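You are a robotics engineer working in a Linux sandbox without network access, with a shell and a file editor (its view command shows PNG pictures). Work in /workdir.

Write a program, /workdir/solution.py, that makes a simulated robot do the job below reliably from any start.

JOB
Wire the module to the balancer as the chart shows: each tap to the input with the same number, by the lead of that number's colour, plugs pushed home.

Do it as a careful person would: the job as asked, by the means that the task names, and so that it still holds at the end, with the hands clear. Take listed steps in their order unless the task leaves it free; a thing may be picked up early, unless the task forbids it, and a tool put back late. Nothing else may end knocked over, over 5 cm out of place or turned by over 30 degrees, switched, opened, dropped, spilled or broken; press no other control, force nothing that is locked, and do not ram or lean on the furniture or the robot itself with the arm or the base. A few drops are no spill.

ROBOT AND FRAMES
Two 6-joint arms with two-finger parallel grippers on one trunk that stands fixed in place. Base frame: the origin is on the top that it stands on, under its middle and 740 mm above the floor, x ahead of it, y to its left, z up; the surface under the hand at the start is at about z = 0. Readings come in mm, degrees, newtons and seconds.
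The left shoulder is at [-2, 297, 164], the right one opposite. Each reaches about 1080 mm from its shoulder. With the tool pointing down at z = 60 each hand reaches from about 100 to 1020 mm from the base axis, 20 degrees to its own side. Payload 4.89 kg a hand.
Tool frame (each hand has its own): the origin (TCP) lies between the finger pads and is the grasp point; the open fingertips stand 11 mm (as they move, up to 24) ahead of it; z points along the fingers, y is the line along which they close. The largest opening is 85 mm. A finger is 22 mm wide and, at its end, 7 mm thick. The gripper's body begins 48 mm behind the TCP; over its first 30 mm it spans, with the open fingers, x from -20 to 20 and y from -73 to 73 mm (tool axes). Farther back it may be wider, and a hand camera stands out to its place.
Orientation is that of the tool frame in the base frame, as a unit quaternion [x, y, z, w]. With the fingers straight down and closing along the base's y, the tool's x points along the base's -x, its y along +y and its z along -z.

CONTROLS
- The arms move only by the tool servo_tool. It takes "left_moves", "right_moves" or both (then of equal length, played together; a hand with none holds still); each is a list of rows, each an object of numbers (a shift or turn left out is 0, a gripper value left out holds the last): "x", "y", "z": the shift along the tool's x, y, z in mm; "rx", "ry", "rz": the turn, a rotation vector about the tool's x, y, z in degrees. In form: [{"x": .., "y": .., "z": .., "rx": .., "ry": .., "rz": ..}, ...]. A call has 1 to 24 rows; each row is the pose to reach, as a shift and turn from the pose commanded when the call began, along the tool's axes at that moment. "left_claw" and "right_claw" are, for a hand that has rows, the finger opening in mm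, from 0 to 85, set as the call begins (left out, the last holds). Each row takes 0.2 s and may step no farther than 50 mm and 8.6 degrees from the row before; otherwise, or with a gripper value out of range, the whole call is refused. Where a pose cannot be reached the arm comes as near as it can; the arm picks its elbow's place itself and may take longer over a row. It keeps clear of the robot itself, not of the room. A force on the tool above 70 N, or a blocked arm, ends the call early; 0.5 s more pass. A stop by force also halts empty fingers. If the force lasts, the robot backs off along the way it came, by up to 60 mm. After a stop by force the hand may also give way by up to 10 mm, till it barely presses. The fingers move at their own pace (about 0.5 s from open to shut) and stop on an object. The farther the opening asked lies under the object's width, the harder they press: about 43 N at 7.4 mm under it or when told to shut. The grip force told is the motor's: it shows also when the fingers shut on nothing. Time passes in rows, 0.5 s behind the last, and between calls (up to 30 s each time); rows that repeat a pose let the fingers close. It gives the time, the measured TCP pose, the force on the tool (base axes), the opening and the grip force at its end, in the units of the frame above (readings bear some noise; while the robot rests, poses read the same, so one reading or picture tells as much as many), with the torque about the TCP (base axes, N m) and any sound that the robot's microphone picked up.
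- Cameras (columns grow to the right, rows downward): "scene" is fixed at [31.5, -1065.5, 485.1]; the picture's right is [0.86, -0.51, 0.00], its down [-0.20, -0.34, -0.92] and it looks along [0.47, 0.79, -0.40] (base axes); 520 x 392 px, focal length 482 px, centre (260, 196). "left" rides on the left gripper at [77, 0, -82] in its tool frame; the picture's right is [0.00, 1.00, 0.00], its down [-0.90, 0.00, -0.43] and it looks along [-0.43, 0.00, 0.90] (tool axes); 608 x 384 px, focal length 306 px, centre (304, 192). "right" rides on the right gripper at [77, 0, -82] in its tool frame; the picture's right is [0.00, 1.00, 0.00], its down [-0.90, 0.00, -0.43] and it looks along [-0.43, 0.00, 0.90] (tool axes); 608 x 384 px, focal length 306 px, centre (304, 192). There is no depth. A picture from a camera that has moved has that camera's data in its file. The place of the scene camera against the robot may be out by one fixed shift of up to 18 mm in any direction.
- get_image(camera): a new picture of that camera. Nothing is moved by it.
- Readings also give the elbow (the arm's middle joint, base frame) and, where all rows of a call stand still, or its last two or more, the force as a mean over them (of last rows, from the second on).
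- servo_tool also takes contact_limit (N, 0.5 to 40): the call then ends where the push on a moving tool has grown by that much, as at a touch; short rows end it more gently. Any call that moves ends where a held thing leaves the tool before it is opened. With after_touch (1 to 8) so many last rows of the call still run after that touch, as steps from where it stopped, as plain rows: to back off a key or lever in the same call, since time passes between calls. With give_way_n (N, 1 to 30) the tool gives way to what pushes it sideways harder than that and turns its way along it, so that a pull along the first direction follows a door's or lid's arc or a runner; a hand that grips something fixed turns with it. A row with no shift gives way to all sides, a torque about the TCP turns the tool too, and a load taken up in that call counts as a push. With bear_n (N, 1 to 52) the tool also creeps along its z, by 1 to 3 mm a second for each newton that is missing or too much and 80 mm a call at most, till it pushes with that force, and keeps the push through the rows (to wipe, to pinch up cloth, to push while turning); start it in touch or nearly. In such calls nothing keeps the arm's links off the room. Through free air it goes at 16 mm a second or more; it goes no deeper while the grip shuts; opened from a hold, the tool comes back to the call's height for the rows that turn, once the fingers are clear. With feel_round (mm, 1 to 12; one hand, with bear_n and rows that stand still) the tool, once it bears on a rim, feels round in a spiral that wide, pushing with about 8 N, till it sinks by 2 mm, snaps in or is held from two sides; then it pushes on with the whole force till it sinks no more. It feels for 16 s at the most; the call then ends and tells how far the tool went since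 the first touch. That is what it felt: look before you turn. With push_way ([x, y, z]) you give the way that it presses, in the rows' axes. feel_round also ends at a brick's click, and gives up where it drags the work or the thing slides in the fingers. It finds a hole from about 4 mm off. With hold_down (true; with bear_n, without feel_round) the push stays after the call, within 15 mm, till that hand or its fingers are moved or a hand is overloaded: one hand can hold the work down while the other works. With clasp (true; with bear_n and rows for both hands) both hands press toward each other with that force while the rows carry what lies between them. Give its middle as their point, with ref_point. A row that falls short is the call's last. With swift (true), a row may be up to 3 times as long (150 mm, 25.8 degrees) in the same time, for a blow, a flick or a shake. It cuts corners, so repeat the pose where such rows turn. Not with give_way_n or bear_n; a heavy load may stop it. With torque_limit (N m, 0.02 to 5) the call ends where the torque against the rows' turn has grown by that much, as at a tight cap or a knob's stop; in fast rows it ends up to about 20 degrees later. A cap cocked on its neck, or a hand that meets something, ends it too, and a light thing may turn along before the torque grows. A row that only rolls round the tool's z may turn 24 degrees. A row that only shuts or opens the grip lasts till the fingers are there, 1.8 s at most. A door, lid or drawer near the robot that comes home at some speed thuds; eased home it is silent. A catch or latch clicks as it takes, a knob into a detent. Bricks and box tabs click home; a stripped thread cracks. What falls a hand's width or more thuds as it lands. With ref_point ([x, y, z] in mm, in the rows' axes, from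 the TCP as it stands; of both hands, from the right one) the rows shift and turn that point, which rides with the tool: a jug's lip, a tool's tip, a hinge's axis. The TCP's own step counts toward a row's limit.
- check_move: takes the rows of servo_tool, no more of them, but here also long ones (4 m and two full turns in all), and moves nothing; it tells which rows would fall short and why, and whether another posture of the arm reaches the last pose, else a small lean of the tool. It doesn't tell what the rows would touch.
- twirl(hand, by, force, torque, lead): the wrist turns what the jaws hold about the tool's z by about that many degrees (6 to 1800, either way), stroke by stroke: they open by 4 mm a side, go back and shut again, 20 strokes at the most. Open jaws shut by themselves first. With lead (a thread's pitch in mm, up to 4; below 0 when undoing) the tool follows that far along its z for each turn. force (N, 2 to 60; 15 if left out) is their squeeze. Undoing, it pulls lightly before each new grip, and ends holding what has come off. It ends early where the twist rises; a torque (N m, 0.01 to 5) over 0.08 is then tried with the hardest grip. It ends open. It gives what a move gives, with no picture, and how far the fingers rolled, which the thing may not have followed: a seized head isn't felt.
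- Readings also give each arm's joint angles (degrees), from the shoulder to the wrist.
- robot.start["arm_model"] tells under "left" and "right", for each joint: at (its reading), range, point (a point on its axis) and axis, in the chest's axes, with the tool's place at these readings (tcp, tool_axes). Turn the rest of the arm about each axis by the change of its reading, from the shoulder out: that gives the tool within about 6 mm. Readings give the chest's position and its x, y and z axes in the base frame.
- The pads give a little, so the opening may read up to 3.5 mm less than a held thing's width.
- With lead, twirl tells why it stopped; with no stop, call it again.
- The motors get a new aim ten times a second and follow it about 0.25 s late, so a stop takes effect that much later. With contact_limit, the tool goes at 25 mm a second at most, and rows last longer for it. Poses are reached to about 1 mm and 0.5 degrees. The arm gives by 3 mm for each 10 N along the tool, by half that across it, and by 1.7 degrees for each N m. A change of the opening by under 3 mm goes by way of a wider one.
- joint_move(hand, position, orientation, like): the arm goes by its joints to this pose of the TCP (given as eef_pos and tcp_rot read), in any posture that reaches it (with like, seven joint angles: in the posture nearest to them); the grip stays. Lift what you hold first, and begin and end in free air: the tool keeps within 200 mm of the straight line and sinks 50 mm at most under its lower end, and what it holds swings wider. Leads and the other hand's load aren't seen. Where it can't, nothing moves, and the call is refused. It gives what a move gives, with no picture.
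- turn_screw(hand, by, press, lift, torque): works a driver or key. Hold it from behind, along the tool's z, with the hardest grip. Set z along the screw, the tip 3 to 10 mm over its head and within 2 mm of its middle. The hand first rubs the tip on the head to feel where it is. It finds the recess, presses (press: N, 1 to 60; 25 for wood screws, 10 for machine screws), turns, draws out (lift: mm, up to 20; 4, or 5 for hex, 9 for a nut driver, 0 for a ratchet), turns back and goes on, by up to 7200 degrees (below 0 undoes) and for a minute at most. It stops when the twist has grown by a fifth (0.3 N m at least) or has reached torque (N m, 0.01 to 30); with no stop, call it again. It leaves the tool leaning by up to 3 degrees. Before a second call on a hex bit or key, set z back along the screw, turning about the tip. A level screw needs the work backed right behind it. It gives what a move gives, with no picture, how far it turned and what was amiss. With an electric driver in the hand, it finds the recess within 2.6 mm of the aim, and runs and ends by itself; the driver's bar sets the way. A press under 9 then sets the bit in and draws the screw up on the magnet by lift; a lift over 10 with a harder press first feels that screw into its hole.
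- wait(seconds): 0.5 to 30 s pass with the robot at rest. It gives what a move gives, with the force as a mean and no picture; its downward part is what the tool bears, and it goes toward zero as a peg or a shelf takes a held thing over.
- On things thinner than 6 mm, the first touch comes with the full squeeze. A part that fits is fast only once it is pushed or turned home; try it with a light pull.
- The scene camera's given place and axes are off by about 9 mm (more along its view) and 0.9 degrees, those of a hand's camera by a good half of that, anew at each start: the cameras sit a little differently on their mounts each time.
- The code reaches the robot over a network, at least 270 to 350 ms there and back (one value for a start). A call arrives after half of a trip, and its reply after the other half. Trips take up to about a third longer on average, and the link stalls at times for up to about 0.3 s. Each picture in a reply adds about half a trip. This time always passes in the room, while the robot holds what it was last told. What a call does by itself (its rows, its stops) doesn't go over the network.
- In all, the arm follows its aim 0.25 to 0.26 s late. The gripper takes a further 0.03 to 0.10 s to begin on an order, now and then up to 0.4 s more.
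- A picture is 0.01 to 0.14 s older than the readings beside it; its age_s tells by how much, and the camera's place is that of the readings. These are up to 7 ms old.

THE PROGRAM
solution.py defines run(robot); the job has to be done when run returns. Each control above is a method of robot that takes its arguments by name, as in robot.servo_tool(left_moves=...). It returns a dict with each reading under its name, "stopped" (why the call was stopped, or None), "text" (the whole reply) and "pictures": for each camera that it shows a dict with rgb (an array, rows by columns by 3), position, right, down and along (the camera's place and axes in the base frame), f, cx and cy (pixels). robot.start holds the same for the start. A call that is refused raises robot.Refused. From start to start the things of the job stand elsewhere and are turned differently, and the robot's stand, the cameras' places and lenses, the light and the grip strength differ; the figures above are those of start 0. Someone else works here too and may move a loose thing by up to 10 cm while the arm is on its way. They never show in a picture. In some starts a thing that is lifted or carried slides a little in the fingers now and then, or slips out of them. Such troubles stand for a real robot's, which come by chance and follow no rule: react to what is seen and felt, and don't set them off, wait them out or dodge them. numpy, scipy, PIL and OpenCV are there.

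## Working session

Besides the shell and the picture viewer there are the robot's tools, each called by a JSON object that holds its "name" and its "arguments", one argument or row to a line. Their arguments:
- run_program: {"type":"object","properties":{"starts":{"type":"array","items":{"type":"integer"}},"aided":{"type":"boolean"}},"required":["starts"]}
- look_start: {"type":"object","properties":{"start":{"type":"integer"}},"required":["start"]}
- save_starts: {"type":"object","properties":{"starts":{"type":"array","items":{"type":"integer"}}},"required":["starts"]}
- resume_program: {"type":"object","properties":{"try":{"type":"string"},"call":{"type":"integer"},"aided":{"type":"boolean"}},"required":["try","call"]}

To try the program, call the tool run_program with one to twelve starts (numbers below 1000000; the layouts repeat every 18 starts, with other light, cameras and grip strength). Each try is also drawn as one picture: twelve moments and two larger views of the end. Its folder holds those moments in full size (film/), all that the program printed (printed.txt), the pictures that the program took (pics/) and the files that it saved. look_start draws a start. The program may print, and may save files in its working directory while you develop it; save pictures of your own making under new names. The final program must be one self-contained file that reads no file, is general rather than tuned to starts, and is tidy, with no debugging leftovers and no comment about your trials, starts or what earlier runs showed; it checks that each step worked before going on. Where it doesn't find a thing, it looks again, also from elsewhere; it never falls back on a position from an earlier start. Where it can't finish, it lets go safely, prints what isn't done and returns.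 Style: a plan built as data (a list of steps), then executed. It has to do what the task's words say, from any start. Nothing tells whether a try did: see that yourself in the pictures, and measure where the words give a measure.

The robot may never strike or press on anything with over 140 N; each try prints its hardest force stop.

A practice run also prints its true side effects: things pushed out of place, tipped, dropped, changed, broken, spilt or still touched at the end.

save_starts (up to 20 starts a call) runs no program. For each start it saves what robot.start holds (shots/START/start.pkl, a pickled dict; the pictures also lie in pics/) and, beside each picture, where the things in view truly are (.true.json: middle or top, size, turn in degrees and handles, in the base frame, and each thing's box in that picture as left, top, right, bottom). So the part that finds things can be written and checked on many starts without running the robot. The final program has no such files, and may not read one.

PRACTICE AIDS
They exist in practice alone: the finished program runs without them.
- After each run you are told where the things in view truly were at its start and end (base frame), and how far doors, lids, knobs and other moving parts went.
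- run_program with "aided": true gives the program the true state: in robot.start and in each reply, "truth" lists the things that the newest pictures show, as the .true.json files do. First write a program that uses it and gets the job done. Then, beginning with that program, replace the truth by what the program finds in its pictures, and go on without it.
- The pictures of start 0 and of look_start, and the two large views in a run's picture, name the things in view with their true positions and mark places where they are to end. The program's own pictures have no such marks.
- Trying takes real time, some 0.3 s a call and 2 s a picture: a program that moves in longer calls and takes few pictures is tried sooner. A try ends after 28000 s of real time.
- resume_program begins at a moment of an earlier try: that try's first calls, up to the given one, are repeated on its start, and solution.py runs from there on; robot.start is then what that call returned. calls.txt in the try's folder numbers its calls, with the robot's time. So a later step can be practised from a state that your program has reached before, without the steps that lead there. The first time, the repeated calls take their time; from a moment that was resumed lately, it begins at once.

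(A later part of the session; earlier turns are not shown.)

```bash
cd /workdir; ls; wc -l src/*.py
```

```text
ba0.py
ba1.py
build.py
calib0.pkl
cur
cv.py
cw.py
dv.py
e1.py
e10.py
e11.py
e12.py
e13.py
e2.py
e3.py
e4.py
e5.py
e6.py
e7.py
e8.py
e9.py
ed.py
exp_base.py
fake.py
fits.pkl
hooks.py
hv.py
kin0.py
layouts.pkl
lg.py
lib.py
mont.py
pics
rect.py
runs
shots
snagposes.pkl
snags.pkl
solution.py
src
src_v1
src_v10
src_v2
src_v3
src_v4
src_v5
src_v6
src_v7
src_v8
src_v9
start0
t1.py
t10.py
t11.py
t12.py
t13.py
t2.py
t20.py
t21.py
t22.py
t23.py
t24.py
t25.py
t26.py
t27.py
t28.py
t3.py
t30.py
t31.py
t32.py
t33.py
t34.py
t35.py
t36.py
t37.py
t38.py
t39.py
t4.py
t40.py
t41.py
t42.py
t43.py
t44.py
t45.py
t46.py
t4b.py
t5.py
t6.py
t7.py
t8.py
t9.py
v
vs.py
vv.py
   286 src/p1_body.py
   257 src/p2_rig.py
   174 src/p3_view.py
   107 src/p4_paint.py
   314 src/p5_bench.py
   181 src/p6_plug.py
   197 src/p7_grasp.py
   469 src/p8_hands.py
   339 src/p9_job.py
  2324 total
```

```bash
cd /workdir; cat src/p9_job.py
```

```text
# ---------------------------------------------------------------- the job

ORDER = (1, 2, 3, 4, 8, 7, 6, 5)
TUGS_BY_ROUND, PATIENCE = (8, 16, 24, 24, 24), 5400
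# Each tug on a pinched lead: its lean out of the strip, the plug's twist, and whether the plug is first swung into line.
TUGS = ((0, 0, True), (-2, 0, True), (-2, 0, False), (0, 0, True), (-2, 0, True), (0, 90, True), (1, 0, True), (-1, 0, True))
Step = namedtuple("Step", "title action arguments tries")
Find = namedtuple("Find", "point socket mate anchor")


class Lead:
    """One lead: its sockets, its colour, and what has been tried on it."""

    def __init__(self, number, colour):
        self.sockets, self.colour = [Socket(box, number) for box in SOCKET_TOP], colour
        self.side = 1 if number < 4 else -1
        self.failures, self.places, self.hints = [], [], []
        self.stuck, self.pinched, self.pinched_at, self.tugs, self.relaid = None, False, None, 0, 0

    def next_tug(self, strip, point):
        """How to pull next on its plug at this point, if it is pinched in the strip."""
        lean, twist, swung = TUGS[self.tugs % len(TUGS)]
        return Tug(unit(UP + lean * np.sign(carry(inverse(strip.T), point)[0]) * strip.T[:3, 0]), twist, swung)

    def setbacks(self, point):
        """The tool poses that have failed on the plug at this point."""
        return [tool for place, tool in self.failures if distance(place, point) < 25]

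    def repeats(self, point, grasp):
        """How often much the same grasp has failed on the plug at this point."""
        return sum(distance(grasp.T[:3, 3], tool[:3, 3]) < 10 and angle_between(grasp.T, tool) < 20
                   for tool in self.setbacks(point))


class Job:
    def __init__(self, robot):
        self.rig = Rig(robot)
        self.bench = Bench(self.rig)
        self.handler = Handler(self.rig, self.bench)
        self.leads, self.views, self.verified = [], [], set()

    def find_boxes(self):
        if not self.bench.tables:
            self.bench.find_boxes()

    def read_chart(self):
        if not self.bench.tables:
            raise Trouble("the boxes have not been found")
        if not self.leads:
            self.leads = [Lead(number, colour) for number, colour in enumerate(self.bench.read_chart())]

    def open_sockets(self, lead):
        return [socket for socket in lead.sockets if socket not in self.bench.plugged]

    def place(self, socket):
        return self.bench.seated(socket)[:3, 3]

    def loose(self, point):
        return all(distance(point, self.place(socket)) > 18 for socket in self.bench.plugged)

    def standing(self, point, slack):
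        """Whether a plug with its middle here stands in a hole or a socket."""
        holes = np.vstack([self.bench.holes()] + [self.bench.sockets(box) for box in SOCKET_TOP])
        return np.linalg.norm(holes + UP * BODY[2] - point, axis=1).min() < slack

    def surveys(self, lead):
        """Sets of pictures in which the lead's plugs may show: first its side of the bench, then farther afield."""
        bench, (x, y) = self.bench, self.bench.rows["balancer"][:2]
        for side, eyes in ((lead.side, [(70, 260, 0), (260, 260, 8)]), (lead.side, [(90, 60, 0), (250, 60, 5), (-20, 100, -12)]),
                           (lead.side, [(-10, 330, -15), (130, 470, 0), (300, 420, 15)]), (-lead.side, [(70, 260, 0), (260, 260, 8)])):
            poses = [looking(np.array([x + ahead, y + side * aside, 390]), lean) for ahead, aside, lean in eyes]
            for hand in HANDS[::side]:
                self.rig.park(OTHER[hand], poses)
                self.views = bench.try_looks(hand, poses)
                if self.views:
                    yield self.views
                    break

    def candidates(self, lead, views):
        """Places where a loose plug of this lead seems to be, the one to take first at the front."""
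        bench, sockets = self.bench, self.open_sockets(lead)
        points = lead.hints + bench.standing_spots(views, lead.colour)
        points += [spot for spot, _ in bench.spots(views, lead.colour)
                   if self.loose(spot) and all(distance(spot, point) > 35 for point in points)]
        if len(sockets) == 1:
            anchor = self.place(next(socket for socket in lead.sockets if socket not in sockets))
            return [Find(point, sockets[0], anchor, anchor) for point in points if distance(point, anchor) < LEASH + 70][:4]
        options = []
        for rank, point in enumerate(points[:4]):
            other = points[0 if rank else min(1, len(points) - 1)]
            mate = None if other is point else other
            anchor = mate if self.standing(other, 14) else None
            cramped = min(thing.gap(point) for thing in bench.things()[:2]) < 60 or self.strip_beside(point) is not None
            cost = 400 * len(lead.setbacks(point)) + 1000 * (rank > 1) - 150 * self.standing(point, 14) - 200 * cramped
            cost -= 300 * (rank < len(lead.hints))
            pulls = [max(distance(other, self.place(socket)) - 270, 0) * (1 if anchor is None else 5)
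                     + 0.3 * abs(point[0] - self.place(socket)[0]) - 1000 * (distance(point, self.place(socket)) < 14)
                     for socket in sockets]
            options.append((cost + min(pulls), Find(point, sockets[np.argmin(pulls)], mate, anchor)))
        return [find for _, find in sorted(options, key=lambda option: option[0])]

    def study(self, lead, point):
        """Look closely at a place.  Gives the pose of the lead's plug there and the pictures, or None."""
        bench, views, standing = self.bench, [], self.standing(point, 1)
        for count in range(1, 6):
            views.append(bench.close_look(point, views))
            if count > 1 and not standing:
                spots = [spot for spot, _ in bench.spots(views, lead.colour, 2)
                         if distance(spot[:2], point[:2]) < 60 and self.loose(spot)]
                if not spots and count > 2:
                    return None
                point = spots[0] if spots else point
            if count > 2:
                holes = np.vstack([bench.holes()] + [self.place(socket) - UP * BODY[2] for socket in self.open_sockets(lead)])
                fit = fit_plug(views, lead.colour, point, bench.things(), bench.strips(), holes)
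                quality = fit.quality + 0.28 * (self.standing(fit.T[:3, 3], 4) and fit.T[2, 2] < -0.95)
                if quality < 0.4 or not self.loose(fit.T[:3, 3]):
                    return None
                if quality > 0.5 and (fit.lead > 0.025 or count == 5):
                    return fit.T, views
        return None

    def finds(self, lead):
        """Places worth a close look, survey after survey; a plug that is known to be stuck comes last."""
        seen, stuck = [], []
        for count, views in enumerate(self.surveys(lead)):
            if count == 0:
                self.bench.follow_module(views)
            for find in self.candidates(lead, views):
                if all(distance(find.point, point) > 20 for point in seen):
                    seen.append(find.point)
                    if lead.stuck is not None and distance(find.point, lead.stuck) < 40:
                        stuck.append(find)
                    else:
                        yield find
        yield from stuck

    def locate(self, lead):
        """Find a loose plug of the lead.  Gives its pose, the close pictures of it, and what was found from afar."""
        for find in self.finds(lead):
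            with contextlib.suppress(Trouble):
                found = self.study(lead, find.point)
                if found is not None:
                    return *found, find
        self.call_for_tow(lead, np.mean([self.place(socket) for socket in lead.sockets], axis=0) * [1, 1, 0])
        raise Trouble("no loose plug of it was found")

    def call_for_tow(self, lead, point):
        """Have the lead's other plug taken next, out of its socket if need be, to drag this one into the open."""
        lead.stuck = point
        for socket in lead.sockets:
            if self.bench.plugged.pop(socket, None):
                lead.hints = [self.place(socket)]

    def choose(self, lead, T, views, find):
        """The best grasp, the lead's course, and whether the plug can go to the socket without being laid down."""
        handler, point, best = self.handler, T[:3, 3], (-np.inf, None, None, False)
        in_reach = find.anchor is None or distance(find.anchor, self.place(find.socket) + UP * 70) < LEASH
        takers = {hand: handler.takers(OTHER[hand], find.socket) for hand in HANDS}
        for reach, leaning, most in ((60, False, 80), (120, True, 300)):
            points, own = clutter(views, T, lead.colour, reach)
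            course = lead_course(T, points[own], find.mate)
            for grasp in rank_grasps(self.rig, T, grasp_options(T, points[own], leaning), points, own, most):
                if grasp.merit <= best[0]:
                    break
                hold = Hold(grasp.hand, grasp.kind, grasp.T, T, course)
                seating = handler.prospect(hold, find.socket, takers[grasp.hand]) if in_reach else None
                if seating is None:
                    cost = 9 * (grasp.kind in PINCHED) + 3.5 * lead.relaid
                else:
                    cost = 0.7 * min(seating, 9) + 3 * len(lead.setbacks(point))
                option = (grasp.merit - cost - 5 * lead.repeats(point, grasp), grasp, course, seating is not None)
                best = max(best, option, key=lambda option: option[0])
            if best[0] > -11:
                break
        return best[1:]

    @contextlib.contextmanager
    def attempt(self, lead, point, grasp):
        """If what follows goes wrong, note the grasp as a failure and lay the plug down if it is still held."""
        try:
            yield
        except Trouble:
            lead.failures.append((point, grasp.T))
            if self.handler.hold is not None and self.handler.holds():
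                with contextlib.suppress(Trouble):
                    self.lay_down(lead, point)
            raise

    def connect(self, lead, T, views, find):
        """Take a loose plug of the lead and seat it or, if it lies badly, lay it down in a better place."""
        handler, point = self.handler, T[:3, 3]
        grasp, course, direct = self.choose(lead, T, views, find)
        if grasp is None or len(lead.setbacks(point)) % 4 == 3:
            lead.failures.append((point, T))
            if not lead.pinched:
                self.call_for_tow(lead, point)
            raise Trouble("its plug cannot be taken where it lies")
        towing = lead.stuck is not None and distance(lead.stuck, point) > 40 and len(self.open_sockets(lead)) == 2
        with self.attempt(lead, point, grasp):
            handler.seize(grasp, T, lead.colour, course, None if towing else find.anchor)
            handler.lift()
            if towing:
                handler.tow(lead.stuck, lead.side)
            lead.stuck = None
            lead.relaid = 0 if direct else lead.relaid + 1
            if not direct:
                return self.lay_down(lead, point)
            if grasp.kind == "pin":
                handler.hand_over(find.socket)
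            handler.insert(find.socket)
            self.bench.plugged[find.socket], lead.pinched = lead.colour, False

    def lay_down(self, lead, origin):
        handler, hand = self.handler, self.handler.hold.hand
        load = self.rig.loads[hand]
        for place in self.bench.free_places(self.views, lead.colour, origin, load, hand, lead.places + [origin]):
            with contextlib.suppress(NoWay):
                handler.put_down(place, origin if load.anchor is None else load.anchor)
                lead.places.append(place)
                lead.hints = [place + UP * 4]
                return
        raise Trouble("there is no place to lay the plug down")

    def strip_beside(self, point, within=18):
        """The strip on or against which a plug with its middle here lies, if any."""
        strip = min(self.bench.strips(), key=lambda strip: strip.gap(point))
        return strip if strip.gap(point) < within and not self.standing(point, 5) else None

    def pinched_pose(self, lead, T):
        """The plug's pose with its boot in a strip, if it seems to point there or the plug has not come away; or None."""
        strip, suspect = self.strip_beside(T[:3, 3], 18 + 12 * lead.pinched), lead.pinched or lead.setbacks(T[:3, 3])
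        if strip is not None:
            for within, roll in itertools.product((1, 12)[:1 + lead.pinched], LOOK_ALIKE_TURNS[:4 if suspect else 1]):
                if strip.gap(carry(T @ roll, BOOT_END)) < within:
                    return T @ roll
        return None

    def freeing_grasp(self, lead, T, strip, tug, points, own):
        """The firmest grasp with which the plug can be swung up onto the strip, or None."""
        best, ways = (-np.inf, None), {kind: mountings(T, kind, strip, tug) for kind in FACES}
        for grasp in rank_grasps(self.rig, T, freeing_options(T), points, own)[:120]:
            merit = grasp.merit - 5 * lead.repeats(T[:3, 3], grasp)
            if not tug.swung:
                best = max(best, (merit, grasp), key=lambda option: option[0])
            elif merit - ways[grasp.kind][0][0] > best[0] + 0.5:
                merit -= self.handler.mounting(grasp.hand, grasp.kind, inverse(grasp.T) @ T, ways[grasp.kind])[0]
                best = max(best, (merit, grasp), key=lambda option: option[0])
        return best[1]

    def free(self, lead, T, views, find):
        """Try to work a pinched lead loose, and lay its plug down."""
        handler, point = self.handler, T[:3, 3]
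        strip, (points, own) = self.strip_beside(point, np.inf), clutter(views, T, lead.colour, 60)
        tug = lead.next_tug(strip, lead.pinched_at)
        grasp = self.freeing_grasp(lead, T, strip, tug, points, own)
        lead.tugs += 1
        if grasp is None:
            return self.connect(lead, T, views, find)
        with self.attempt(lead, point, grasp):
            handler.seize(grasp, T, lead.colour, lead_course(T, points[own], find.mate), find.anchor)
            if handler.comes_up(UP, 7) or handler.holds() and handler.work_free(strip, tug):
                lead.pinched = False
                return self.lay_down(lead, point)
            handler.let_go(25)
            lead.failures.append((point, grasp.T))

    def wire(self, number, most_tugs):
        """Seat both plugs of a lead; if it is pinched in a strip, give up for now after so many tugs in all."""
        if not self.leads:
            raise Trouble("the chart has not been read")
        lead = self.leads[number - 1]
        for _ in range(10):
            if not self.open_sockets(lead) or lead.pinched and lead.tugs >= most_tugs or self.rig.time > PATIENCE:
                return
            T, views, find = self.locate(lead)
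            self.verified = {socket for socket in self.verified if abs(socket.number - number + 1) > 1}
            pinched = self.pinched_pose(lead, T)
            if pinched is None:
                lead.hints = []
                self.connect(lead, T, views, find)
            else:
                lead.pinched_at = lead.pinched_at if lead.pinched else T[:3, 3]
                lead.pinched, lead.hints = True, [T[:3, 3]]
                self.free(lead, pinched, views, find)
        if self.open_sockets(lead):
            raise Trouble("its plug does not come to lie well")

    def check(self):
        """Press on the seated plugs; one that is missing or not home counts as loose again."""
        sockets = sorted(set(self.bench.plugged) - self.verified)
        if sockets:
            self.bench.find_module_again()
        for socket in sockets:
            height = self.handler.press(socket)
            if -3.5 < height < HOME_WITHIN:
                self.verified.add(socket)
            else:
                del self.bench.plugged[socket]
                self.leads[socket.number].hints += [self.place(socket)] * bool(height > 0)

    def retire(self):
        for hand in HANDS:
            self.rig.travel(hand, PARKING[hand][0], 85)

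    def undone(self):
        if not self.leads:
            return ["all of the wiring"]
        return [f"{lead.colour} lead to the {socket.box}" for lead in self.leads for socket in self.open_sockets(lead)]

    def execute(self, step):
        for _ in range(step.tries):
            try:
                return step.action(self, *step.arguments)
            except Trouble as trouble:
                print(f"{step.title}: {trouble}")
                if self.handler.hold is not None:
                    with contextlib.suppress(Trouble):
                        self.handler.give_up()


def plan(most_tugs):
    """One round of the job.  The leads go in from the ends inward, so that none lies over an empty socket."""
    return ([Step("find the boxes", Job.find_boxes, (), 2), Step("read the chart", Job.read_chart, (), 2)]
            + [Step(f"wire lead {number}", Job.wire, (number, most_tugs), 8) for number in ORDER]
            + [Step("press every plug home", Job.check, (), 2), Step("clear the hands", Job.retire, (), 3)])


def run(robot):
    job = Job(robot)
    for most_tugs in TUGS_BY_ROUND:
        for step in plan(most_tugs):
            job.execute(step)
        if not job.undone():
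            print("All eight leads are wired.")
            return
    print("Not done:", ", ".join(job.undone()))
```

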